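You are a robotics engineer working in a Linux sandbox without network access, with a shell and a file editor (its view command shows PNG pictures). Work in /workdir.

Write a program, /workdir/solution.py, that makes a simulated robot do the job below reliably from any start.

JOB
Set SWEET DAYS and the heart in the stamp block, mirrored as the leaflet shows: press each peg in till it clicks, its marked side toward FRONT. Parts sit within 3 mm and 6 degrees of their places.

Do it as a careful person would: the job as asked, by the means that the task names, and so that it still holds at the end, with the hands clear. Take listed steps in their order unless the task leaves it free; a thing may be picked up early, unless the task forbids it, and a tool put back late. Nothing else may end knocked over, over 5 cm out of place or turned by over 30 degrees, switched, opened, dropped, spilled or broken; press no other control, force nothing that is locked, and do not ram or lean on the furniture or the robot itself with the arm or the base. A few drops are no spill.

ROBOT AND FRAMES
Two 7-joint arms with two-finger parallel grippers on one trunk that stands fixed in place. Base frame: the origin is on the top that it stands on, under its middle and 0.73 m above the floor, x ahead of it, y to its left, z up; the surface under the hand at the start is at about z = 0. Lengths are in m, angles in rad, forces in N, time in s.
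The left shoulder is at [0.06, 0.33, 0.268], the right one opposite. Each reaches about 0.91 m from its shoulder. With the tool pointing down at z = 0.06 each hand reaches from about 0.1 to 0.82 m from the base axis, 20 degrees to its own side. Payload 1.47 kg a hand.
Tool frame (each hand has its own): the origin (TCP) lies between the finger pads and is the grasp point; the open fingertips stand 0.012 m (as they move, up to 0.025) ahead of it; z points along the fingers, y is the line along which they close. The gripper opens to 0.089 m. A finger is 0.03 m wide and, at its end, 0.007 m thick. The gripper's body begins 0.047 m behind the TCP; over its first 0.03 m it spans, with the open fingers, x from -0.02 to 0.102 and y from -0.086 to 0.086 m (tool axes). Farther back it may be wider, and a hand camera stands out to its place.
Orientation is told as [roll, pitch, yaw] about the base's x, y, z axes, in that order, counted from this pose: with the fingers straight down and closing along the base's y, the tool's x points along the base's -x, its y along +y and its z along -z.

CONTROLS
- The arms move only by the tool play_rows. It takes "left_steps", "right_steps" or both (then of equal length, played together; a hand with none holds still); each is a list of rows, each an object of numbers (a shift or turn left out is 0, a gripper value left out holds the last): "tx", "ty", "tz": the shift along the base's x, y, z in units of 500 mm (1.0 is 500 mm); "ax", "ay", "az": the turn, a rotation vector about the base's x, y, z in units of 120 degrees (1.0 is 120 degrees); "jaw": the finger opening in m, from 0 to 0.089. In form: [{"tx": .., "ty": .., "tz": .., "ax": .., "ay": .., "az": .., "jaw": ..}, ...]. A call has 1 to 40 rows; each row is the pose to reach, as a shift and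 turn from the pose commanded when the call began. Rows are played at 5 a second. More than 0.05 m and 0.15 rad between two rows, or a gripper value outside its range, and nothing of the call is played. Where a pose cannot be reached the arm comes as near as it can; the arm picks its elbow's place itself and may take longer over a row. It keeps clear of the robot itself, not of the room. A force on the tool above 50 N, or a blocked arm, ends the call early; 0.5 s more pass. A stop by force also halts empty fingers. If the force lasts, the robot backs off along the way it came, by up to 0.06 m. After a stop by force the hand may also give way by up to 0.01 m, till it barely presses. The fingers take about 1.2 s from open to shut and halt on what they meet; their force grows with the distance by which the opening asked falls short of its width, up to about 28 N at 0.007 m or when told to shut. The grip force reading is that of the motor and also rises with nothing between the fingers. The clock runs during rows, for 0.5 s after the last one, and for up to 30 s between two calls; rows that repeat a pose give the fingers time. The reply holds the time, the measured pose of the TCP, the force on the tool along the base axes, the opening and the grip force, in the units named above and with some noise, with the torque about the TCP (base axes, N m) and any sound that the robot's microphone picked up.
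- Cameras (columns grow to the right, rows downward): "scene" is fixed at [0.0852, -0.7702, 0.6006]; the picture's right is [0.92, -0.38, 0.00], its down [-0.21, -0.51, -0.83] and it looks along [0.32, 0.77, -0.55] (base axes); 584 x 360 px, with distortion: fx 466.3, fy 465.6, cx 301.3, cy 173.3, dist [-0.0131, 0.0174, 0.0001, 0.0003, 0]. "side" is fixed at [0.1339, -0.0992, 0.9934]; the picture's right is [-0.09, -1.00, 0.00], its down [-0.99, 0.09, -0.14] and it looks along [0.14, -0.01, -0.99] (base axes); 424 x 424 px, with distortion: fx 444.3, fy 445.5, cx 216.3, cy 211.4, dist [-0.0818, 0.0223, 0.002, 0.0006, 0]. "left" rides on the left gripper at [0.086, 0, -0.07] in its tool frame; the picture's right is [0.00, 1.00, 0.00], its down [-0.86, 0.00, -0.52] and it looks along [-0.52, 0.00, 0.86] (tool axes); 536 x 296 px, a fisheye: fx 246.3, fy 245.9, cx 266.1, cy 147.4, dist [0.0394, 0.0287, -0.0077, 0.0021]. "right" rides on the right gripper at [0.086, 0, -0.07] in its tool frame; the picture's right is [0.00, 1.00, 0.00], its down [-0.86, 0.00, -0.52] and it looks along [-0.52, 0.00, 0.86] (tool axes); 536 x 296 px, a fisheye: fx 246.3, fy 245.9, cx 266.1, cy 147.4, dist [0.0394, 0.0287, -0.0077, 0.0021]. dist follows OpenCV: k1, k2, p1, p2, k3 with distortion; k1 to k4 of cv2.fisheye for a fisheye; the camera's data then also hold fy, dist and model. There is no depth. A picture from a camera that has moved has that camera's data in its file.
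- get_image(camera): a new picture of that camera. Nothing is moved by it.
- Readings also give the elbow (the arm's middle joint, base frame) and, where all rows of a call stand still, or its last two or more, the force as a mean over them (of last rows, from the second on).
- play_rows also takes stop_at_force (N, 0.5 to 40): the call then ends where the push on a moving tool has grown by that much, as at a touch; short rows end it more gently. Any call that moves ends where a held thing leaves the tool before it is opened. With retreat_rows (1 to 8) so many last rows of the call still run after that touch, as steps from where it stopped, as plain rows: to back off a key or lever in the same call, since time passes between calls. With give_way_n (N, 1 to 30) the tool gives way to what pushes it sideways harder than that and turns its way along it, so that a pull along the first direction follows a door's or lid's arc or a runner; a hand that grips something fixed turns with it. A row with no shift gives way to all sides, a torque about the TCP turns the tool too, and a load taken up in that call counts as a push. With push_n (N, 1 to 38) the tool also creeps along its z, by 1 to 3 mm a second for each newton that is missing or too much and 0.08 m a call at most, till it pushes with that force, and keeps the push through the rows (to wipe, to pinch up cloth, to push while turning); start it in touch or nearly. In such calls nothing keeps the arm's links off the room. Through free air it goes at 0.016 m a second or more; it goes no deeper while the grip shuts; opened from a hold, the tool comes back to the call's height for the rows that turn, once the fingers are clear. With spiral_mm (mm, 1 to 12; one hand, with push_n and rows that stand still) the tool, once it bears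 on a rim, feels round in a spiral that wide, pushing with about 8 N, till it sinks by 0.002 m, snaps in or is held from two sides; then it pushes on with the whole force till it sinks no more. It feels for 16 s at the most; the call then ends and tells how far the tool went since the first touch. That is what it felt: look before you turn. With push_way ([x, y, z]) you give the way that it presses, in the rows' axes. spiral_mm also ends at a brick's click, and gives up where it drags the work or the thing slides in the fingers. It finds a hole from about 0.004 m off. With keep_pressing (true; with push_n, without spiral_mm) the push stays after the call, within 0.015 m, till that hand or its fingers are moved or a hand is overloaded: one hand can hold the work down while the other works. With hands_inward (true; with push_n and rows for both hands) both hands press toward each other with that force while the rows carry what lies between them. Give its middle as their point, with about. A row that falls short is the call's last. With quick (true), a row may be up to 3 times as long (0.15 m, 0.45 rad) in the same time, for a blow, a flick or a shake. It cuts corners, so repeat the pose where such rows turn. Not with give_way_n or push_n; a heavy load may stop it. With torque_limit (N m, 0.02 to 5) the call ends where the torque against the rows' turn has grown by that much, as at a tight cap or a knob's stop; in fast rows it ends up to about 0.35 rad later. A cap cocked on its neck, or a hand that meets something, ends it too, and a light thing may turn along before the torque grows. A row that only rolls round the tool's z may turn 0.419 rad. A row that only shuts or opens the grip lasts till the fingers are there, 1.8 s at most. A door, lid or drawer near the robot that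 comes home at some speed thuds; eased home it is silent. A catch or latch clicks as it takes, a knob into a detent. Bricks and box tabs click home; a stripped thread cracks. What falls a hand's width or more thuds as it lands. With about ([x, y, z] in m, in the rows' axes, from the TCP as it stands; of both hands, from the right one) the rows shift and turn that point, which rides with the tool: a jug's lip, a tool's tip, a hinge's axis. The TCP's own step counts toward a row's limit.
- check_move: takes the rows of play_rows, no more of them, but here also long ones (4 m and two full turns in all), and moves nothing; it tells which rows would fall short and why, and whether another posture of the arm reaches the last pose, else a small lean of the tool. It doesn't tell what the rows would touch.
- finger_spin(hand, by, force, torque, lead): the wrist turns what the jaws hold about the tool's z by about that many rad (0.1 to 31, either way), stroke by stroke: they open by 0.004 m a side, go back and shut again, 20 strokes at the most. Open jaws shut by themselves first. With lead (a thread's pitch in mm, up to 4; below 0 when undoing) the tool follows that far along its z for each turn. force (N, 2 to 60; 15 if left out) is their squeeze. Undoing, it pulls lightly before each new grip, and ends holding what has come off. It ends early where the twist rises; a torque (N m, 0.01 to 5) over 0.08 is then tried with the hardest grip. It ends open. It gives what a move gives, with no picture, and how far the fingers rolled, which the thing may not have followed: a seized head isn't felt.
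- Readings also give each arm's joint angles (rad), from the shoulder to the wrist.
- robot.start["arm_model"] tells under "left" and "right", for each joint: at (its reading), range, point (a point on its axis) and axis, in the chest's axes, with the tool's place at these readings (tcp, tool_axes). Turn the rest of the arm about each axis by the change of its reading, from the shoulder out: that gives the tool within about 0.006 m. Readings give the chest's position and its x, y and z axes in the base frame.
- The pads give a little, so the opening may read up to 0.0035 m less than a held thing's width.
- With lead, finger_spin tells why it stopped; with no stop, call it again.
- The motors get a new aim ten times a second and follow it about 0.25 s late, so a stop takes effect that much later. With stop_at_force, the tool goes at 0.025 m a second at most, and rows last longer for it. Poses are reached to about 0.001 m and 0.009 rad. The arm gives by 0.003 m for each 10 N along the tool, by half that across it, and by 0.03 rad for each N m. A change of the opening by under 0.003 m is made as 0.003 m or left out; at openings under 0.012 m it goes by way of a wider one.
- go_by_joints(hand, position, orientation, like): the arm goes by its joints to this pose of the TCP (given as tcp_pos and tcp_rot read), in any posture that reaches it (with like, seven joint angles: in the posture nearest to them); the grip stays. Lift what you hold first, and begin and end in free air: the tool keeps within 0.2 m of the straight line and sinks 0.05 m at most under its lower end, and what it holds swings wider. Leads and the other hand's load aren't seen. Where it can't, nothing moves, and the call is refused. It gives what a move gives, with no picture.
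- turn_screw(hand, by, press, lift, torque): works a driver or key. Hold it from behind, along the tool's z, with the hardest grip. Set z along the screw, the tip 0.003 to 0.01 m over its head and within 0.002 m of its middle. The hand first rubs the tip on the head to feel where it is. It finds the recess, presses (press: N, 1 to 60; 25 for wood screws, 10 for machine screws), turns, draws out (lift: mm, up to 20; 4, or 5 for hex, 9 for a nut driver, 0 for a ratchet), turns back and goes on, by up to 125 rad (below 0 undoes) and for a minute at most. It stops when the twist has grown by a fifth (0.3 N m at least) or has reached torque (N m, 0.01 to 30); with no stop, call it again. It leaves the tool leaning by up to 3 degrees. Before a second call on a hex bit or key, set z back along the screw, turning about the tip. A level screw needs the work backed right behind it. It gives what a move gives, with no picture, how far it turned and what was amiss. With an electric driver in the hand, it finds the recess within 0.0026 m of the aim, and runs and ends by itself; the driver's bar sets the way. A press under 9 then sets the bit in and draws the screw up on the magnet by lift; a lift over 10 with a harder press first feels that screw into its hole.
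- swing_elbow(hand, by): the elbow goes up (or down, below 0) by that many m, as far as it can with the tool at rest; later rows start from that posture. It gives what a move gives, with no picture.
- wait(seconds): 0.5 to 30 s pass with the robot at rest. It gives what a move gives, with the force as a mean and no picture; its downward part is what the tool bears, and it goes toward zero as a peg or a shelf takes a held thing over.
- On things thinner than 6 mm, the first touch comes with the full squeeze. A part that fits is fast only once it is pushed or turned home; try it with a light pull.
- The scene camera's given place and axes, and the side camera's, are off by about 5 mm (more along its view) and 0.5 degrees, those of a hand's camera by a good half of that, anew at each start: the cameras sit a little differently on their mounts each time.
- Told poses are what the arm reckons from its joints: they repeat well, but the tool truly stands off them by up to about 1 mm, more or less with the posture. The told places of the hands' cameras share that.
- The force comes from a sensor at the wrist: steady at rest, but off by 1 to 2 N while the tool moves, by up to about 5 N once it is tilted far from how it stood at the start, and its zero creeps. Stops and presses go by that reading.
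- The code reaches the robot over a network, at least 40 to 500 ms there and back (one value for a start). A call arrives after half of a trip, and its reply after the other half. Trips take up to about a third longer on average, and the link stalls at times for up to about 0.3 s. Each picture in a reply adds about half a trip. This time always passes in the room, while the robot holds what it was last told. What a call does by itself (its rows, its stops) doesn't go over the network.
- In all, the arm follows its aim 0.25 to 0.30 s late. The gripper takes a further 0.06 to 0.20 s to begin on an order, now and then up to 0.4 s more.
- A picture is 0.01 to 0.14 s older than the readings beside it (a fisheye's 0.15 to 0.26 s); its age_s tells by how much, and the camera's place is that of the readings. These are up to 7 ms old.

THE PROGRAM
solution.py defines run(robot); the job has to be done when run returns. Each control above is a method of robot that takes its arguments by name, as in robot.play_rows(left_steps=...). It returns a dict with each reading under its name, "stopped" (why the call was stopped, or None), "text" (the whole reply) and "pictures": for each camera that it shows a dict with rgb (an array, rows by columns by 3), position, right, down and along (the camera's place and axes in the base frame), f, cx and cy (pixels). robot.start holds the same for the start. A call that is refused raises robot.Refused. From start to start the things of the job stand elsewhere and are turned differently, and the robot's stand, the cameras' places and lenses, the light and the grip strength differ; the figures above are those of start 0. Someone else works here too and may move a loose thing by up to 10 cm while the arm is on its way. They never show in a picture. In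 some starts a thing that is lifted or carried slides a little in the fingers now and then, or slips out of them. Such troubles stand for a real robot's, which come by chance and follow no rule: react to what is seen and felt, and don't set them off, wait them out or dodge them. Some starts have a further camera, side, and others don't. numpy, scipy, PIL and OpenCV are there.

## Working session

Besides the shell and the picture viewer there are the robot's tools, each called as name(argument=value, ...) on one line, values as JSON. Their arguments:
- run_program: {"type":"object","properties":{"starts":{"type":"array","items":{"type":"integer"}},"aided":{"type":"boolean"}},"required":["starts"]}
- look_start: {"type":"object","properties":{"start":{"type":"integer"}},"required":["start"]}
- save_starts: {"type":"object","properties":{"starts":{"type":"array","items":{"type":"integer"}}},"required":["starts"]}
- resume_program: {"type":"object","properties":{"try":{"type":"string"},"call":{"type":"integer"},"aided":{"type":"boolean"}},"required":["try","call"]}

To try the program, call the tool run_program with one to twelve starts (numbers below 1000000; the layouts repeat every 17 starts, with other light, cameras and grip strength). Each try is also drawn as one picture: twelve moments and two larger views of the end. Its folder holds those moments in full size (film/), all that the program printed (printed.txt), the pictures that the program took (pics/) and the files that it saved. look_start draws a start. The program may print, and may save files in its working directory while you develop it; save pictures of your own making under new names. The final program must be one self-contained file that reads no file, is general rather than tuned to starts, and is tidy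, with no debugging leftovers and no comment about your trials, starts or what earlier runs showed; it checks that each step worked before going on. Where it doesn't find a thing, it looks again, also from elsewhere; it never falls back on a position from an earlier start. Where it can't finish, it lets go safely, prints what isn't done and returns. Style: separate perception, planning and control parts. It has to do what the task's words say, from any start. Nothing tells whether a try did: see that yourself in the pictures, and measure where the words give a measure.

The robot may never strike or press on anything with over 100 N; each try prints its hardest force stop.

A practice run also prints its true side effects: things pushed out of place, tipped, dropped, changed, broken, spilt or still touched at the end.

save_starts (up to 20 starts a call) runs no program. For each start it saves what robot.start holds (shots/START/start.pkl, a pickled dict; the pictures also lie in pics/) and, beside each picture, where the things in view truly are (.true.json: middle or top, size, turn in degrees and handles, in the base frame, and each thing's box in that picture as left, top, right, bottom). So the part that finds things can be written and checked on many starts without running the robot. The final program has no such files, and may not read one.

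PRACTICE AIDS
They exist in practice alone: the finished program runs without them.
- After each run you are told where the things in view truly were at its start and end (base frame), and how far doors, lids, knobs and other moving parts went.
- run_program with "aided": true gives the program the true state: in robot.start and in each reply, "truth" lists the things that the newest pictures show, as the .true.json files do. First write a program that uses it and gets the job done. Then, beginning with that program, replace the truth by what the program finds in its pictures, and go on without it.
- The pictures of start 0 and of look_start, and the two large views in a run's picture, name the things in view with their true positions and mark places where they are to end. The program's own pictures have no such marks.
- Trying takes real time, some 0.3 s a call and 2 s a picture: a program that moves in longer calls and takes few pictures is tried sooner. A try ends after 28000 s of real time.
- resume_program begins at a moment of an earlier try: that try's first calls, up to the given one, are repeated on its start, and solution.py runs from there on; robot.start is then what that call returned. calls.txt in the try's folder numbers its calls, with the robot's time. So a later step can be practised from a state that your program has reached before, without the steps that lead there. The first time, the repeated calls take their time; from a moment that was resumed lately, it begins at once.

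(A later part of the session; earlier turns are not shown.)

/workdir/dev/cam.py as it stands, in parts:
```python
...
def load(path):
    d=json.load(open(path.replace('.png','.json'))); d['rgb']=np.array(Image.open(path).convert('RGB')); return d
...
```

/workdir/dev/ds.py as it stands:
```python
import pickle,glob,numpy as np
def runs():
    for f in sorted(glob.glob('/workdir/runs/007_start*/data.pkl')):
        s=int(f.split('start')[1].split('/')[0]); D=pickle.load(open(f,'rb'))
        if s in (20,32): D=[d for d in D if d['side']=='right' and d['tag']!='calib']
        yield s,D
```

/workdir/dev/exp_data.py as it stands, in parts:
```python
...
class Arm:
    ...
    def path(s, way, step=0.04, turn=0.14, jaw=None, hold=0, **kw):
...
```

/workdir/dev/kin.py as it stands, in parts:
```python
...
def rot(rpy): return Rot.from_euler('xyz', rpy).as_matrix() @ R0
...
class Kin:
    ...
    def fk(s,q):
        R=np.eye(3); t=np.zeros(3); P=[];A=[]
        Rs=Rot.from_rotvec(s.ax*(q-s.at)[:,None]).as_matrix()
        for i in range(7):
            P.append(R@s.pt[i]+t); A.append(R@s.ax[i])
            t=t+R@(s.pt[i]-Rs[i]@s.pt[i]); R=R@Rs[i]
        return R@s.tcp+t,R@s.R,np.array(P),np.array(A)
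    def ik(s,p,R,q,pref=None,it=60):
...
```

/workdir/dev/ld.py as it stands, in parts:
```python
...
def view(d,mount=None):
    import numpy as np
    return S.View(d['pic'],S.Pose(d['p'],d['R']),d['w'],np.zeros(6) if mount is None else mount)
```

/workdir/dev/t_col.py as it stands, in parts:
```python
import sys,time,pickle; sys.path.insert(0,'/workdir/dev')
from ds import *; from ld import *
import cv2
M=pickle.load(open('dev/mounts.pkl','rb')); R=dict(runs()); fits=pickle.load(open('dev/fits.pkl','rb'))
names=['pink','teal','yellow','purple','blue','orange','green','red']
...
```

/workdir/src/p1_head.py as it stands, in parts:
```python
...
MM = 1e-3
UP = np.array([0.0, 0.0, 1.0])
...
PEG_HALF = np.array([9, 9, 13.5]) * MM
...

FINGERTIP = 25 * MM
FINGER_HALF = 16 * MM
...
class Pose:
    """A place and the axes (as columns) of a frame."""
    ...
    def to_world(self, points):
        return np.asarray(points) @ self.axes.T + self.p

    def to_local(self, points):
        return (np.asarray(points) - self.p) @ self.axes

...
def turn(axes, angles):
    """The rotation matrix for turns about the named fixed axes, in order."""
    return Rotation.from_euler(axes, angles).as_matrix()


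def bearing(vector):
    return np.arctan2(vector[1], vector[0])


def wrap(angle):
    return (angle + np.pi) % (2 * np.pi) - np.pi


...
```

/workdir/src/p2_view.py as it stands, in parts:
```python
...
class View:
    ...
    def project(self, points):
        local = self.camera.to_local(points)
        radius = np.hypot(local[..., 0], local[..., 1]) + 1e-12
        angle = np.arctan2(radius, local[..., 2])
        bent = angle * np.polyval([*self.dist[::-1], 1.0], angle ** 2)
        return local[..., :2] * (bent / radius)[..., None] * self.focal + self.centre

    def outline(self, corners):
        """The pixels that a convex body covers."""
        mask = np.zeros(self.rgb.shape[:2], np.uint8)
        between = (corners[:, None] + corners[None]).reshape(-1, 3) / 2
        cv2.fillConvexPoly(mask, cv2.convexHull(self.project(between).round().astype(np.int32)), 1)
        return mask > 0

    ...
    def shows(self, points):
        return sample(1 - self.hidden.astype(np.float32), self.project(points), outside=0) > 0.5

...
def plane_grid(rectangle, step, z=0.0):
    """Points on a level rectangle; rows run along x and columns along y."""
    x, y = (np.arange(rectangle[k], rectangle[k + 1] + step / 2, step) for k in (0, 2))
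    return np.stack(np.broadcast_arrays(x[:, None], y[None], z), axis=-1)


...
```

View /workdir/pics/m.png

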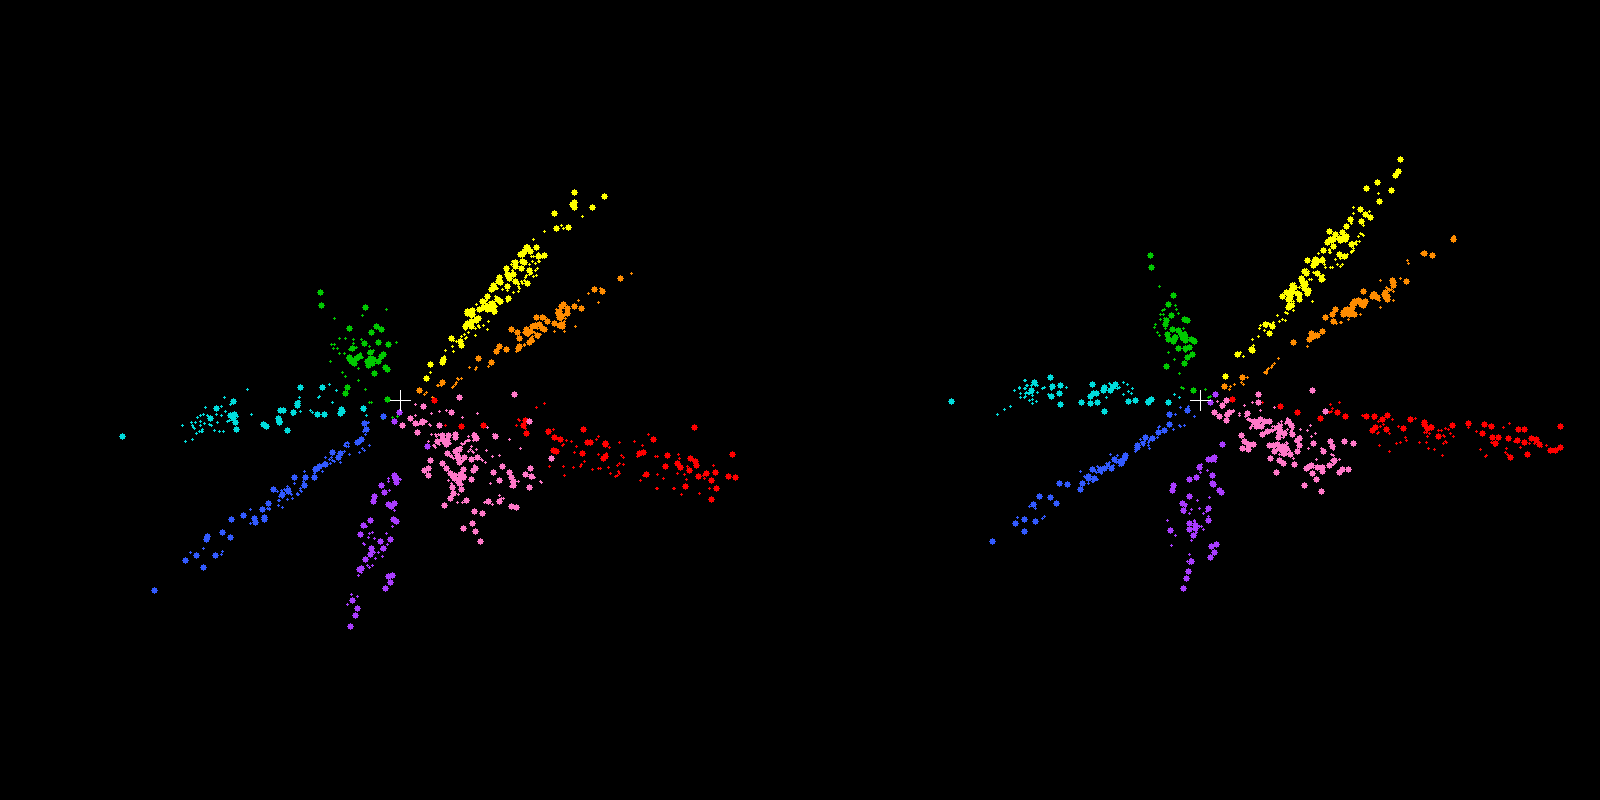

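```bash
cd /workdir; cat > src/p4_read.py <<'EOF'


# --------------------------------------------------------------------------
# Perception: which peg it is, and how it is turned
# --------------------------------------------------------------------------

KINDS = list(HUES)
PEG_SYMMETRIES = [turn("xz", [flip * np.pi, k * np.pi / 2]) for flip in range(2) for k in range(4)]
INK_STEP = 0.5 * MM


@dataclass(eq=False)
class Peg:
    """A loose peg. fit tells, for each letter, how far it falls short of the best one."""
    pose: Pose
    fit: dict
    is_sure: bool

    @property
    def letter(self):
        return max(self.fit, key=self.fit.get)

    @property
    def stands(self):
        return self.pose.axes[2, 2] > 0.5

    @property
    def lies(self):
        return abs(self.pose.axes[2, 2]) < 0.5


@lru_cache(maxsize=None)
def ink(letter, is_mark):
    """The readable letter as a picture of a 16 mm square, ten pixels to the millimetre."""
    scale = 0.8 if is_mark else 1.0
    image = np.zeros((160, 160), np.float32)

    def pixels(points):
        return (80 + 10 * scale * np.array(points) * [1, -1]).round().astype(np.int32)

    if letter == "heart" and is_mark:
        return cv2.circle(image, (80, 80), 33, 1, -1)
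    if letter == "heart":
        return cv2.fillPoly(image, [pixels(STROKES[letter])], 1)
    cv2.polylines(image, [pixels(line) for line in STROKES[letter]], False, 1, round(26 * scale))
    top, foot = pixels([(0, 6.7), (0, -6.7)])[:, 1]
    image[:top] = image[foot:] = 0
    return image


def facing(view, pose, normal):
    """The cosine between a face's normal, in the peg's frame, and the way to the camera."""
    eye = pose.to_local(view.camera.p) - normal * PEG_HALF
    return max(eye @ normal / np.linalg.norm(eye), 0.0)


def ink_match(view, pose, light, middle, right, up, is_mark):
    """How well the square of a face about middle matches each letter, from -1 to 1."""
    offsets = np.arange(-16, 17) * INK_STEP
    patch = view.patch(pose.to_world(middle + offsets[:, None] * right - offsets[:, None, None] * up), light)
    centre, *ends = view.project(pose.to_world(middle + np.array([0 * up, right, up]) * INK_STEP))
    spread = np.minimum(0.9 / np.linalg.norm(ends - centre, axis=1), 8)
    matches = []
    for letter in KINDS:
        pattern = cv2.resize(ink(letter, is_mark), (32, 32), interpolation=cv2.INTER_AREA)
        pattern = cv2.GaussianBlur(pattern, (0, 0), sigmaX=spread[0], sigmaY=spread[1])[2:-2, 2:-2]
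        is_light = is_mark and letter != "E"
        channel = np.ascontiguousarray(patch[..., int(is_light)])
        matches.append(cv2.matchTemplate(channel, pattern if is_light else -pattern, cv2.TM_CCOEFF_NORMED).max())
    return np.array(matches)


def side_patches(view, pose, heights, image):
    """For each long face in view: how squarely it is seen, and its values at some heights."""
    across = np.linspace(-6, 6, 7) * MM
    for normal in FACE_NORMALS[[0, 1, 3, 4]]:
        points = normal * PEG_HALF + across[:, None] * np.cross(UP, normal) + heights[:, None, None] * UP
        if facing(view, pose, normal) > 0.15:
            yield facing(view, pose, normal), view.patch(pose.to_world(points), image)


def colour_match(view, pose):
    """How well the hue of the long faces suits each letter: 0 at best, -1 at worst."""
    tone = np.zeros(3)
    for weight, patch in side_patches(view, pose, np.linspace(-9, 9, 10) * MM, view.rgb):
        tone += weight * np.log(np.median(patch, axis=(0, 1)) / view.white + 8)
    chroma = np.array([[2, -1, -1] / np.sqrt(6), [0, 1, -1] / np.sqrt(2)]) @ tone
    doubt = np.radians(8) + 0.04 / (np.linalg.norm(chroma) + 1e-6)
    off = wrap(bearing(chroma) - np.radians(list(HUES.values()))) / doubt
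    return -off ** 2 / (off ** 2 + 6)


def read_peg(view, shape):
    """Tell the letter of a fitted shape, and which of its faces are the letter and the mark."""
    x, y, z = np.eye(3)
    light = np.log(np.stack([view.rgb.mean(axis=2), view.rgb.min(axis=2)], axis=2) + 10)
    poses = [Pose(shape.p, shape.axes @ symmetry) for symmetry in PEG_SYMMETRIES]
    scores = np.zeros((len(poses), len(KINDS)))
    for row, pose in zip(scores, poses):
        weight = np.clip(3 * (facing(view, pose, z) - 0.15), 0, 1)
        if weight > 0:
            row += weight * 2 * (ink_match(view, pose, light, z * PEG_HALF, y, x, False) - 0.55)
        weight = np.clip(5 * (facing(view, pose, -x) - 0.15), 0, 1)
        if weight > 0:
            match = ink_match(view, pose, light, -x * PEG_HALF + 3.3 * MM * z, -y, z, True)
            row += weight * np.maximum(match - 0.45, -0.05)
        for weight, patch in side_patches(view, pose, np.array([12.6, -12.6]) * MM, light[..., 1].copy()):
            row += 0.3 * weight * np.tanh(3 * (np.median(patch[0]) - np.median(patch[1])))
    scores += 0.8 * colour_match(view, shape)

    way, kind = np.unravel_index(scores.argmax(), scores.shape)
    scores -= scores.max()
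    peg = Peg(poses[way], dict(zip(KINDS, scores.max(axis=0))), False)
    rivals = np.ones(scores.shape, bool)
    if peg.stands:
        rivals[way, kind] = False
    else:
        rivals[[pose.axes[:, 2] @ peg.pose.axes[:, 2] > 0 for pose in poses]] = False
    peg.margin = -scores[rivals].max()
    peg.is_sure = scores[rivals].max() < (-0.2 if peg.stands else -0.3)
    return peg
EOF
python - <<'EOF'
s=open('/workdir/src/p1_head.py').read()
s=s.replace('''FINGERTIP = 25''','''# Each peg's colour as an angle of hue, and its letter in mm as strokes or as an outline.
HUES = {"S": -25, "W": 176, "E": 48, "T": -92, "D": -144, "A": 30, "Y": 109, "heart": -7}
STROKES = {
    "S": [[(3, 4.6), (0.4, 5.4), (-2.2, 4.7), (-2.9, 2.8), (-1.5, 0.8), (1.5, -1.1), (2.7, -3.1),
           (1.8, -5.1), (-0.8, -5.6), (-3.2, -4.6)]],
    "W": [[(-6, 6.7), (-2.7, -6), (0, 5.5), (2.7, -6), (6, 6.7)]],
    "E": [[(3, 5.5), (-3, 5.5), (-3, -5.5), (3, -5.5)], [(-3, 0), (2.8, 0)]],
    "T": [[(-5, 5.5), (5, 5.5)], [(0, 5.5), (0, -6.7)]],
    "D": [[(-5.2, 5.4), (0.3, 5.4), (3.7, 3.6), (5, 0), (3.7, -3.6), (0.3, -5.4), (-5.2, -5.4), (-5.2, 5.4)]],
    "A": [[(-5.8, -6.7), (0, 6), (5.8, -6.7)], [(-4, -2.8), (4, -2.8)]],
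    "Y": [[(-5.2, 6.7), (0, 0), (5.2, 6.7)], [(0, 0), (0, -6.7)]],
    "heart": [(0, -6.3), (5.7, -0.3), (6.9, 2.4), (5.8, 5.2), (3.3, 6.1), (1.2, 5.4), (0, 3.6),
              (-1.2, 5.4), (-3.3, 6.1), (-5.8, 5.2), (-6.9, 2.4), (-5.7, -0.3)],
}

FINGERTIP = 25''')
open('/workdir/src/p1_head.py','w').write(s)
EOF
cat > dev/t_read.py <<'EOF'
import sys,time,pickle; sys.path.insert(0,'/workdir/dev')
from ds import *; from ld import *
import cv2
np.set_printoptions(precision=2,suppress=True,linewidth=200)
M=pickle.load(open('dev/mounts.pkl','rb')); R=dict(runs()); fits=pickle.load(open('dev/fits.pkl','rb'))
L=dict(zip(['pink','teal','yellow','purple','blue','orange','green','red'],S.KINDS))
V={}; W={}; out=[]; tiles=[]; ly={}
def draw(v,pose,name,sc=3,half=40):
    c=v.project(pose.p); A=np.array([[sc,0,-sc*(c[0]-half)],[0,sc,-sc*(c[1]-half)]],float)
    im=cv2.warpAffine(v.rgb.astype(np.uint8),A,(2*half*sc,2*half*sc),flags=cv2.INTER_CUBIC)
    q=v.project(pose.to_world(S.PEG_CORNERS))*sc+A[:,2]
    for p,k in zip(q,S.PEG_CORNERS): cv2.circle(im,tuple(int(round(x)) for x in p),2,((255,0,0) if k[0]<0 else (255,255,0)) if k[2]>0 else (0,255,0),-1)
    cv2.putText(im,name,(2,12),0,0.4,(255,255,0)); return im
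t0=time.time()
for s,i,tag,sc,p,ax,t in fits:
    d=R[s][i]; mount,bp,bax=M[s,d['side']]
    if (s,i) not in V: V[s,i]=view(d,mount)
    if (s,d['side']) not in W:
        d0=[x for x in R[s] if x['side']==d['side'] and x['tag']=='calib'][1]; v0=view(d0,mount)
        w=np.median(v0.patch(S.Pose(bp,bax).to_world(S.plane_grid((0.037,0.046,-.05,.05),.002))).reshape(-1,3),0); W[s,d['side']]=w/w.mean()
    v=V[s,i]; v.white=W[s,d['side']]; pose=S.Pose(p,ax)
    close=tag=='hover' and np.linalg.norm((p-d['p'])[:2])<0.02
    if not close and (tag!='station' or not v.shows(pose.to_world(S.PEG_CORNERS)).all() or np.linalg.norm(p-v.camera.p)>0.33): continue
    g=S.read_peg(v,pose); let=L[t['name'].split()[0]]
    if t['tilt']<45: ok=g.stands and abs(S.wrap(np.radians(t['yaw']+90)-S.bearing(g.pose.axes[:,0])))<0.5
    else:
        ok=g.lies
        if close: ly.setdefault((s,tuple(t['centre']),t['yaw']),[]).append((round(np.degrees(S.bearing(g.pose.axes[:,2]))),round(float(g.margin),2),i))
    out.append((close,g.letter==let,ok,g.is_sure,g.margin,t['tilt']>45,let=='S',g.fit[let]))
    if close and (not ok or g.letter!=let or (not g.is_sure and (let!='S' or g.lies))): tiles.append(draw(v,g.pose,'%d/%d %s %s ok%d %.2f'%(s,i,let,g.letter,ok,g.margin)))
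A=np.array(out,float); print(time.time()-t0)
for c in (1,0):
  for l in (0,1):
    for sS in (0,1):
        B=A[(A[:,0]==c)&(A[:,5]==l)&(A[:,6]==sS)]; print('close',c,'lying',l,'S',sS,len(B),'letter,ok,sure',B[:,1:4].sum(0),'margin',np.percentile(B[:,4],[0,10,50,90]),'wrong margins',B[B[:,2]==0,4],'fit',B[:,7].min().round(2))
print('S',np.sort(A[(A[:,0]==1)&(A[:,5]==0)&(A[:,6]==1),4]))
for k,v in ly.items():
    if len(v)>1 and abs(S.wrap(np.radians(v[0][0]-v[1][0])))>0.3: print(k,v)
tiles=tiles[:28]
if tiles:
    while len(tiles)%7: tiles.append(tiles[0]*0)
    cv2.imwrite('pics/m.png',np.vstack([np.hstack(tiles[i:i+7]) for i in range(0,len(tiles),7)])[...,::-1])
EOF
python dev/t_read.py
```

```text
5.7537782192230225
close 1 lying 0 S 0 57 letter,ok,sure [57. 57. 57.] margin [0.35 0.51 0.9  1.16] wrong margins [] fit 0.0
close 1 lying 0 S 1 13 letter,ok,sure [13. 13.  4.] margin [0.01 0.02 0.06 0.29] wrong margins [] fit 0.0
close 1 lying 1 S 0 45 letter,ok,sure [45. 45. 41.] margin [0.1  0.33 0.79 1.22] wrong margins [] fit 0.0
close 1 lying 1 S 1 14 letter,ok,sure [14. 14. 10.] margin [0.   0.05 0.48 0.98] wrong margins [] fit 0.0
close 0 lying 0 S 0 40 letter,ok,sure [40. 40. 40.] margin [0.24 0.29 0.5  0.77] wrong margins [] fit 0.0
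close 0 lying 0 S 1 13 letter,ok,sure [13. 11.  0.] margin [0.01 0.01 0.04 0.1 ] wrong margins [0.01 0.01] fit 0.0
close 0 lying 1 S 0 15 letter,ok,sure [15. 15. 14.] margin [0.11 0.48 0.83 1.07] wrong margins [] fit 0.0
close 0 lying 1 S 1 7 letter,ok,sure [7. 7. 6.] margin [0.17 0.26 0.47 0.7 ] wrong margins [] fit 0.0
S [0.01 0.02 0.03 0.03 0.04 0.04 0.06 0.06 0.08 0.22 0.25 0.3  0.36]
(23, (0.25, 0.055, 0.027), -4.0) [(-6, 1.14, 6), (177, 0.17, 7)]
(27, (0.397, 0.167, 0.027), -28.0) [(-28, 1.01, 5), (153, 0.04, 6)]
```

View /workdir/pics/m.png

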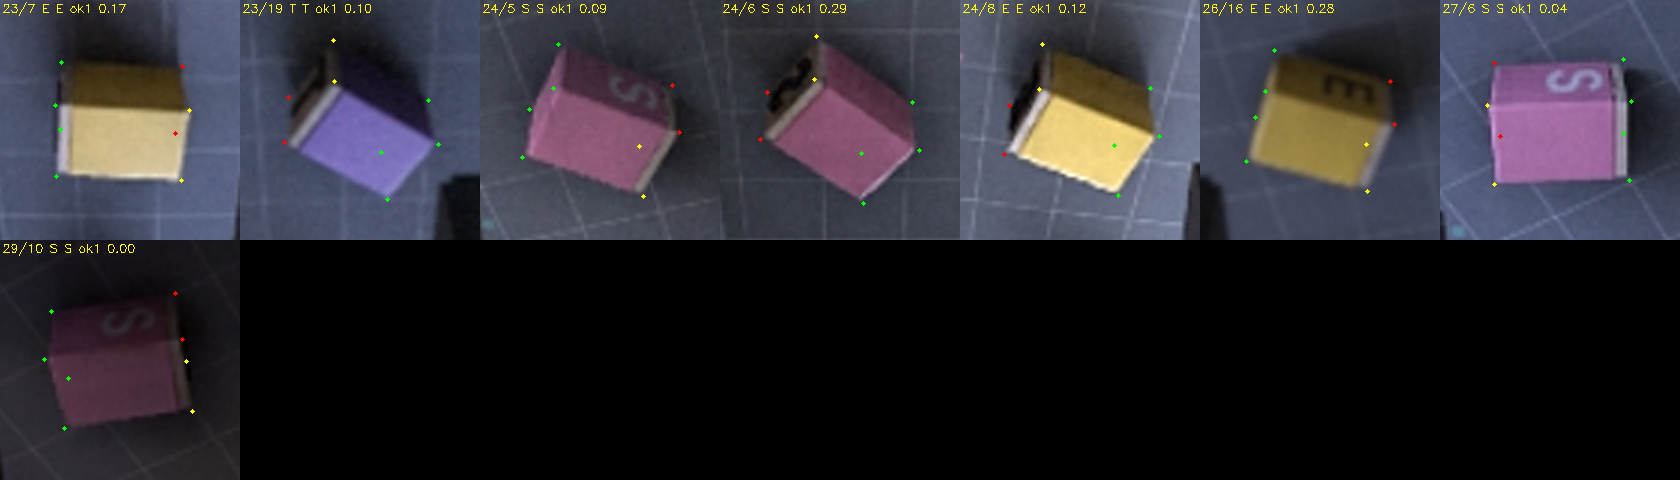

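```bash
cd /workdir; cat > dev/t_cues.py <<'EOF'
exec(open('dev/t_read.py').read().split("t0=time.time()")[0])
mk=[];band=[];top=[]
recs=[]
for s,i,tag,sc,p,ax,t in fits:
    d=R[s][i]; mount,bp,bax=M[s,d['side']]
    if (s,i) not in V: V[s,i]=view(d,mount)
    v=V[s,i]; v.white=np.array([.94,.96,1.1]); pose=S.Pose(p,ax)
    if np.linalg.norm(p-v.camera.p)>0.21 or not v.shows(pose.to_world(S.PEG_CORNERS*1.1)).all(): continue
    g=S.read_peg(v,pose); let=L[t['name'].split()[0]]; recs.append((s,t,v,g,let))
best={}
for s,t,v,g,let in recs:
    k=(s,tuple(t['centre']))
    if k not in best or g.margin>best[k].margin: best[k]=g
x,y,z=np.eye(3)
for s,t,v,g,let in recs:
    light=np.log(np.stack([v.rgb.mean(axis=2),v.rgb.min(axis=2)],axis=2)+10)
    if t['tilt']<45:
        if not g.stands: continue
        k=round(S.wrap(np.radians(t['yaw']+90)-S.bearing(g.pose.axes[:,0]))/(np.pi/2))
        for j in range(4):
            pose=S.Pose(g.pose.p,g.pose.axes@S.turn('z',(k+j)*np.pi/2)); f=S.facing(v,pose,-x)
            if f>0.12: mk.append((j==0,f,S.ink_match(v,pose,light,-x*S.PEG_HALF+0.0033*z,-y,z,True)[S.KINDS.index(let)],let=='S'))
    else:
        b=best[s,tuple(t['centre'])]
        if b.margin<0.5 or not g.lies: continue
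        pose=g.pose if g.pose.axes[:,2]@b.pose.axes[:,2]>0 else S.Pose(g.pose.p,g.pose.axes@S.turn('x',np.pi))
        band.append([sum(w*np.tanh(3*(np.median(q[0])-np.median(q[1]))) for w,q in S.side_patches(v,pose,np.array([h,-h])*1e-3,light[...,1].copy())) for h in (10.5,11,11.5,12,12.5,13)])
        for fl in (0,1):
            ps=[S.Pose(pose.p,pose.axes@Q) for Q in S.PEG_SYMMETRIES[4*fl:4*fl+4]]; f=S.facing(v,ps[0],z)
            if f>0.1:
                pts=S.plane_grid((-.007,.007,-.007,.007),.001,0.0135); q=v.patch(ps[0].to_world(pts),light[...,0].copy())
                top.append((fl==0,f,max(S.ink_match(v,q_,light,z*S.PEG_HALF,y,x,False)[S.KINDS.index(let)] for q_ in ps),q.std()))
mk=np.array(mk,float); top=np.array(top,float); band=np.array(band)
for lo,hi in((.12,.2),(.2,.3),(.3,.4),(.4,1)):
    for nm,A in(('mark',mk),('markS',mk[mk[:,3]==1]),('top',top)):
        B=A[(A[:,1]>lo)&(A[:,1]<hi)]
        print(nm,lo,[(int((B[:,0]==k).sum()),np.percentile(B[B[:,0]==k,2],[0,10,50,90,100]) if (B[:,0]==k).any() else None) for k in (1,0)])
print(np.percentile(band,[0,3,10,50],axis=0))
B=top[top[:,1]>.25]; print([np.percentile(B[B[:,0]==k,3],[0,10,50,90,100]) for k in (1,0)])
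EOF
python dev/t_cues.py
```

```text
mark 0.12 [(7, array([0.34, 0.58, 0.8 , 0.9 , 0.93])), (44, array([-0.23, -0.13,  0.12,  0.35,  0.39]))]
markS 0.12 [(1, array([0.74, 0.74, 0.74, 0.74, 0.74])), (4, array([0.03, 0.05, 0.18, 0.35, 0.39]))]
top 0.12 [(7, array([0.18, 0.44, 0.72, 0.78, 0.82])), (8, array([0.05, 0.11, 0.27, 0.41, 0.58]))]
mark 0.2 [(9, array([0.3 , 0.43, 0.73, 0.89, 0.93])), (46, array([-0.3 , -0.1 ,  0.1 ,  0.28,  0.39]))]
markS 0.2 [(2, array([0.72, 0.73, 0.75, 0.77, 0.78])), (8, array([-0.1 , -0.04,  0.04,  0.18,  0.28]))]
top 0.2 [(7, array([0.48, 0.63, 0.84, 0.89, 0.9 ])), (9, array([0.25, 0.28, 0.35, 0.47, 0.57]))]
mark 0.3 [(12, array([0.71, 0.76, 0.83, 0.91, 0.94])), (29, array([-0.19, -0.1 ,  0.11,  0.27,  0.36]))]
markS 0.3 [(4, array([0.71, 0.73, 0.77, 0.78, 0.79])), (7, array([-0.09,  0.01,  0.13,  0.19,  0.24]))]
top 0.3 [(7, array([0.66, 0.72, 0.85, 0.94, 0.95])), (3, array([0.21, 0.27, 0.47, 0.62, 0.65]))]
mark 0.4 [(40, array([0.73, 0.77, 0.9 , 0.95, 0.97])), (131, array([-0.24, -0.1 ,  0.09,  0.31,  0.45]))]
markS 0.4 [(9, array([0.73, 0.74, 0.77, 0.79, 0.79])), (21, array([-0.11, -0.04,  0.07,  0.15,  0.22]))]
top 0.4 [(19, array([0.73, 0.84, 0.94, 0.95, 0.96])), (25, array([0.01, 0.07, 0.33, 0.53, 0.64]))]
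[[-0.79 -0.87 -0.66 -0.3  -0.62 -1.26]
 [-0.62 -0.49 -0.43 -0.15 -0.02 -0.42]
 [-0.47 -0.34 -0.11  0.19  0.14 -0.11]
 [ 0.59  0.73  0.8   0.8   0.73  0.69]]
[array([0.28, 0.35, 0.4 , 0.51, 0.62]), array([0.05, 0.05, 0.08, 0.11, 0.14])]
```

```bash
cd /workdir; python - <<'EOF'
s=open('src/p4_read.py').read()
s=s.replace('''            row += weight * 2 * (ink_match(view, pose, light, z * PEG_HALF, y, x, False) - 0.55)
''','''            contrast = view.patch(pose.to_world(top), light)[..., 0].std()
            match = ink_match(view, pose, light, z * PEG_HALF, y, x, False)
            row += weight * (2 * (match - 0.55) + 3 * np.clip(contrast - 0.2, -0.12, 0.12))
''')
s=s.replace("    poses = [Pose(shape.p","    top = plane_grid(np.array([-7, 7, -7, 7]) * MM, MM, PEG_HALF[2])\n    poses = [Pose(shape.p")
s=s.replace("row += weight * np.maximum(match - 0.45, -0.05)","row += weight * np.maximum(2 * (match - 0.5), -0.05)")
s=s.replace("np.array([12.6, -12.6])","np.array([12.2, -12.2])")
s=s.replace("(-0.2 if peg.stands else -0.3)","(-0.25 if peg.stands else -0.4)")
open('src/p4_read.py','w').write(s)
EOF
python dev/t_read.py; grep -h short runs/007_start*/printed.txt | cut -c1-200 | head; python - <<'EOF'
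import sys; sys.path.insert(0,'/workdir/dev')
from kin import *; import pickle
np.set_printoptions(precision=2,suppress=True,linewidth=200)
for s in (0,1,5,9):
    st=pickle.load(open(f'/workdir/shots/{s}/start.pkl','rb')); print(st['chest position'],np.round(st['arm_model']['left']['point'],3).tolist()[:2])
for side,sg in(('left',1),('right',-1)):
    K=Kin(st,side); print(K.rng.T)
    for p,h in (([0.38,0.42*sg,0.28],0),([0.42,0.12*sg,0.26],0),([0.40,0.2*sg,0.2],0),([0.4,0.05*sg,0.2],0),([0.38,0.3*sg,0.2],0),([0.25,0.33*sg,0.058],0)):
        pref=np.array([0,-0.3,0,2,0,1.3,0.]); q=np.array(st[side+'_joint angles']); q[6]=0
        pref=q.copy(); pref[2]=0; pref[4]=0
        q,e=K.ik(np.array(p),rot([0,0,np.pi+h]),q,pref,it=100); print(side,p,q,round(e,4),K.fk(q)[2][3])
EOF
```

```text
5.626427412033081
close 1 lying 0 S 0 57 letter,ok,sure [57. 57. 57.] margin [0.35 0.51 0.96 1.3 ] wrong margins [] fit 0.0
close 1 lying 0 S 1 13 letter,ok,sure [13. 13.  4.] margin [0.01 0.02 0.06 0.47] wrong margins [] fit 0.0
close 1 lying 1 S 0 45 letter,ok,sure [45. 45. 42.] margin [0.26 0.69 1.01 1.61] wrong margins [] fit 0.0
close 1 lying 1 S 1 14 letter,ok,sure [14. 14. 12.] margin [0.13 0.43 0.67 1.23] wrong margins [] fit 0.0
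close 0 lying 0 S 0 40 letter,ok,sure [40. 40. 38.] margin [0.24 0.29 0.5  0.89] wrong margins [] fit 0.0
close 0 lying 0 S 1 13 letter,ok,sure [13. 11.  0.] margin [0.01 0.01 0.04 0.14] wrong margins [0.01 0.01] fit 0.0
close 0 lying 1 S 0 15 letter,ok,sure [15. 15. 15.] margin [0.44 0.63 1.03 1.4 ] wrong margins [] fit 0.0
close 0 lying 1 S 1 7 letter,ok,sure [7. 7. 4.] margin [0.28 0.33 0.42 0.76] wrong margins [] fit 0.0
S [0.01 0.02 0.03 0.03 0.04 0.04 0.06 0.06 0.08 0.35 0.38 0.49 0.6 ]
short [0.38, 0.42, 0.28] 1.57 [0.3864 0.263  0.2103] [-1.655  0.991  2.138  2.459 -0.81   1.436 -0.18 ]
short [0.42, 0.12, 0.26] 3.141592653589793 [0.3802 0.417  0.2792] [-2.66  -1.948  0.442  2.149  1.197  2.705  3.06 ]
short [0.36, 0.1, 0.12] 4.741592653589793 [0.3802 0.417  0.2792] [-2.658 -1.946  0.442  2.149  1.197  2.705  3.06 ]
short [0.36, 0.1, 0.12] 3.141592653589793 [0.3802 0.417  0.2792] [-2.658 -1.948  0.442  2.149  1.197  2.705  3.06 ]
short [0.36, 0.1, 0.12] 1.541592653589793 [0.3802 0.417  0.2792] [-2.658 -1.948  0.442  2.149  1.197  2.705  3.06 ]
short [0.43, 0.26, 0.2] 3.141592653589793 [0.3802 0.417  0.2792] [-2.658 -1.948  0.442  2.149  1.197  2.705  3.06 ]
short [0.40994211021517146, 0.3356340911685018, 0.09] 3.096743313665919 [0.3802 0.417  0.2792] [-2.658 -1.948  0.442  2.149  1.197  2.705  3.06 ]
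short [0.4107401781572319, 0.3239181001183736, 0.09] 2.1202657677627976 [0.3802 0.417  0.2792] [-2.658 -1.948  0.442  2.149  1.197  2.705  3.06 ]
short [0.3003774414816164, 0.23982393901348223, 0.09] 3.8142468025517546 [0.3802 0.417  0.2792] [-2.658 -1.948  0.442  2.149  1.197  2.705  3.06 ]
short [0.36493157823739564, 0.2881168647970294, 0.09] 3.414628046008148 [0.3802 0.417  0.2792] [-2.658 -1.948  0.442  2.149  1.197  2.705  3.06 ]
[0.0, -0.0001, 0.2679] [[0.06, 0.33, 0.0], [0.06, 0.33, 0.0]]
[-0.0001, -0.0002, 0.2681] [[0.06, 0.33, 0.0], [0.06, 0.33, 0.0]]
[-0.0001, -0.0, 0.2681] [[0.06, 0.33, 0.0], [0.06, 0.33, 0.0]]
[-0.0, 0.0001, 0.268] [[0.06, 0.33, 0.0], [0.06, 0.33, 0.0]]
[[-3.05 -2.02 -3.05 -0.05 -3.05 -1.66 -3.05]
 [ 3.05  2.06  3.05  3.16  3.05  3.11  3.05]]
left [0.38, 0.42, 0.28] [ 0.23 -0.55 -0.41  2.35 -0.22  1.31 -0.06] 0.0 [-0.04  0.38  0.54]
left [0.42, 0.12, 0.26] [ 0.56 -0.2  -0.03  2.16 -0.01  1.18  0.53] 0.0 [0.06 0.33 0.57]
left [0.4, 0.2, 0.2] [ 0.47 -0.33 -0.09  2.45 -0.04  1.01  0.4 ] 0.0 [0.02 0.35 0.56]
left [0.4, 0.05, 0.2] [ 0.66 -0.06  0.02  2.2   0.    1.01  0.69] 0.0 [0.09 0.31 0.56]
left [0.38, 0.3, 0.2] [ 0.33 -0.5  -0.22  2.58 -0.12  1.05  0.2 ] 0.0 [-0.03  0.37  0.55]
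left [0.25, 0.33, 0.058] [ 0.1  -0.81 -0.19  3.11 -0.21  0.75  0.12] 0.0652 [-0.12  0.36  0.51]
[[-3.05 -2.02 -3.05 -0.05 -3.05 -1.66 -3.05]
 [ 3.05  2.06  3.05  3.16  3.05  3.11  3.05]]
right [0.38, -0.42, 0.28] [ 0.4  -0.6  -0.54  2.35 -0.3   1.33  0.02] 0.0 [-0.05 -0.4   0.54]
right [0.42, -0.12, 0.26] [ 0.73 -0.2  -0.18  2.16 -0.04  1.18  0.56] 0.0 [ 0.06 -0.34  0.57]
right [0.4, -0.2, 0.2] [ 0.62 -0.33 -0.24  2.45 -0.09  1.02  0.44] 0.0 [ 0.03 -0.37  0.56]
right [0.4, -0.05, 0.2] [ 0.82 -0.07 -0.13  2.2  -0.01  1.01  0.7 ] 0.0 [ 0.09 -0.31  0.56]
right [0.38, -0.3, 0.2] [ 0.47 -0.51 -0.35  2.58 -0.19  1.06  0.26] 0.0 [-0.02 -0.39  0.55]
right [0.25, -0.33, 0.058] [ 0.16 -0.82 -0.3   3.11 -0.32  0.76  0.18] 0.0622 [-0.11 -0.37  0.51]
```

```bash
cd /workdir; for f in runs/007_start*/printed.txt; do case $f in *start20*|*start32*) ;; *) echo $f; cut -c1-200 $f;; esac; done; python - <<'EOF'
import json,glob,numpy as np
for s in range(17):
    T={}
    for f in glob.glob(f'/workdir/shots/{s}/**/*.true.json',recursive=True):
        d=json.load(open(f)); d=d if isinstance(d,list) else d.get('things',d)
        for t in d: T[t['name'],tuple(t['centre'])]=t
    b=[t for t in T.values() if 'block' in t['name']][0]['centre']
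    P=[t for t in T.values() if 'peg' in t['name']]
    r=sorted((round(float(np.hypot(t['centre'][0]-.06,abs(t['centre'][1])-.33)),2),t['name'][:3],t['centre'][:2],'L' if t['tilt']>45 else '') for t in P)
    print(s,b[:2],len(P),sum(t['tilt']>45 for t in P),r[:2])
EOF
```

```text
runs/007_start17/printed.txt
short [0.38, 0.42, 0.28] 1.57 [0.3864 0.263  0.2103] [-1.655  0.991  2.138  2.459 -0.81   1.436 -0.18 ]
runs/007_start18/printed.txt
runs/007_start21/printed.txt
runs/007_start23/printed.txt
runs/007_start24/printed.txt
runs/007_start26/printed.txt
runs/007_start27/printed.txt
runs/007_start29/printed.txt
runs/007_start31/printed.txt
runs/007_start33/printed.txt
0 [0.31, -0.1] 10 1 [(0.19, 'pur', [0.25, -0.33], ''), (0.21, 'tea', [0.25, -0.24], '')]
1 [0.36, 0.05] 10 4 [(0.25, 'gre', [0.3, 0.28], ''), (0.27, 'yel', [0.301, 0.21], 'L')]
2 [0.36, 0.0] 10 2 [(0.26, 'gre', [0.3, 0.23], ''), (0.26, 'pur', [0.3, -0.23], '')]
3 [0.36, 0.1] 10 3 [(0.25, 'gre', [0.312, 0.34], 'L'), (0.26, 'yel', [0.3, 0.24], '')]
4 [0.36, 0.0] 10 6 [(0.26, 'pur', [0.3, -0.23], ''), (0.28, 'gre', [0.315, 0.222], 'L')]
5 [0.36, 0.1] 10 3 [(0.24, 'gre', [0.3, 0.33], ''), (0.26, 'yel', [0.3, 0.24], '')]
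6 [0.31, -0.1] 10 3 [(0.18, 'pur', [0.237, -0.34], 'L'), (0.21, 'tea', [0.25, -0.24], '')]
7 [0.36, 0.0] 10 3 [(0.26, 'gre', [0.3, 0.23], ''), (0.26, 'pur', [0.3, -0.23], '')]
8 [0.36, -0.05] 10 2 [(0.25, 'pur', [0.3, -0.28], ''), (0.28, 'gre', [0.3, 0.18], '')]
9 [0.36, 0.0] 10 3 [(0.26, 'gre', [0.3, 0.23], ''), (0.27, 'pur', [0.312, -0.223], 'L')]
10 [0.31, -0.05] 10 3 [(0.21, 'pur', [0.265, -0.271], 'L'), (0.24, 'gre', [0.25, 0.18], '')]
11 [0.31, 0.0] 10 2 [(0.21, 'gre', [0.25, 0.23], ''), (0.21, 'pur', [0.239, -0.217], 'L')]
12 [0.36, 0.0] 10 3 [(0.26, 'gre', [0.3, 0.23], ''), (0.26, 'pur', [0.3, -0.23], '')]
13 [0.31, -0.05] 10 2 [(0.2, 'pur', [0.25, -0.28], ''), (0.24, 'gre', [0.25, 0.18], '')]
14 [0.31, 0.1] 10 2 [(0.19, 'gre', [0.25, 0.33], ''), (0.21, 'yel', [0.25, 0.24], '')]
15 [0.36, 0.1] 10 5 [(0.24, 'gre', [0.303, 0.346], 'L'), (0.24, 'yel', [0.286, 0.256], 'L')]
16 [0.31, 0.0] 10 2 [(0.21, 'gre', [0.25, 0.23], ''), (0.21, 'pur', [0.25, -0.23], '')]
```

```bash
cd /workdir; python - <<'EOF'
import sys; sys.path.insert(0,'/workdir/dev')
from kin import *; from ds import *; import pickle
np.set_printoptions(precision=3,suppress=True,linewidth=200)
st=pickle.load(open('/workdir/shots/0/start.pkl','rb')); K=Kin(st,'right')
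p,R,P,A=K.fk(np.zeros(7)); print(P,A,p,R,sep='\n')
for j4 in (0,0.2,0.5,1,2.8,3.0,3.16):
    q=np.zeros(7);q[3]=j4; p,R,P,A=K.fk(q); print(j4,np.linalg.norm(P[5]-P[0]),(P[5]-p)@R,(P[6]-p)@R)
for s,D in runs():
    for d in D:
        sh=np.array([.06,.33 if d['side']=='left' else -.33]); r=np.linalg.norm(d['p'][:2]-sh)
        if r<0.215: print(s,d['side'],d['p'],round(r,3),d['q'])
EOF
```

```text
[[ 0.06  -0.33   0.268]
 [ 0.06  -0.33   0.268]
 [ 0.06  -0.33   0.561]
 [ 0.113 -0.33   0.561]
 [ 0.035 -0.33   0.904]
 [ 0.035 -0.33   0.904]
 [-0.041 -0.33   1.   ]]
[[ 0.  0.  1.]
 [ 0.  1.  0.]
 [-0. -0.  1.]
 [-0.  1. -0.]
 [ 0.  0.  1.]
 [-0.  1. -0.]
 [ 0.  0.  1.]]
[-0.041 -0.33   1.15 ]
[[-1.  0.  0.]
 [-0. -1.  0.]
 [ 0.  0.  1.]]
0 0.6361046328621768 [-0.076 -0.    -0.247] [-0.   -0.   -0.15]
0.2 0.6457159069022073 [-0.076 -0.    -0.247] [-0.   -0.   -0.15]
0.5 0.6481067408773196 [-0.076 -0.    -0.247] [-0.   -0.   -0.15]
1 0.6200914222447333 [-0.076 -0.    -0.247] [-0.   -0.   -0.15]
2.8 0.24020835239269192 [-0.076 -0.    -0.247] [-0.   -0.   -0.15]
3.0 0.18090679895840245 [-0.076 -0.    -0.247] [-0.   -0.   -0.15]
3.16 0.13362523950850522 [-0.076 -0.    -0.247] [-0.   -0.   -0.15]
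17 right [ 0.253 -0.239  0.09 ] 0.214 [ 0.778 -0.81  -0.459  3.075 -0.435  0.869 -0.574]
17 right [ 0.249 -0.327  0.09 ] 0.189 [ 0.218 -0.979 -0.319  3.163 -0.323  0.955  0.735]
23 right [ 0.247 -0.231  0.089] 0.212 [ 0.958 -0.876 -0.635  3.068 -0.597  0.935 -1.368]
23 right [ 0.245 -0.341  0.09 ] 0.185 [ 0.223 -1.019 -0.433  3.161 -0.442  1.004  1.817]
23 right [ 0.24  -0.343  0.09 ] 0.181 [ 0.511 -1.25  -0.841  3.133 -0.84   1.251  0.035]
27 right [ 0.262 -0.271  0.09 ] 0.211 [ 0.517 -0.806 -0.337  3.091 -0.312  0.852 -1.445]
27 right [ 0.258 -0.27   0.09 ] 0.207 [ 0.536 -0.836 -0.344  3.103 -0.335  0.871 -1.524]
31 left [0.249 0.238 0.09 ] 0.21 [ 0.857 -0.862 -0.548  3.081 -0.531  0.916 -1.051]
31 left [0.245 0.334 0.09 ] 0.185 [ 0.269 -1.033 -0.461  3.164 -0.464  1.007  0.218]
33 right [ 0.244 -0.229  0.09 ] 0.21 [ 0.599 -0.801 -0.138  3.107 -0.133  0.829 -1.787]
```

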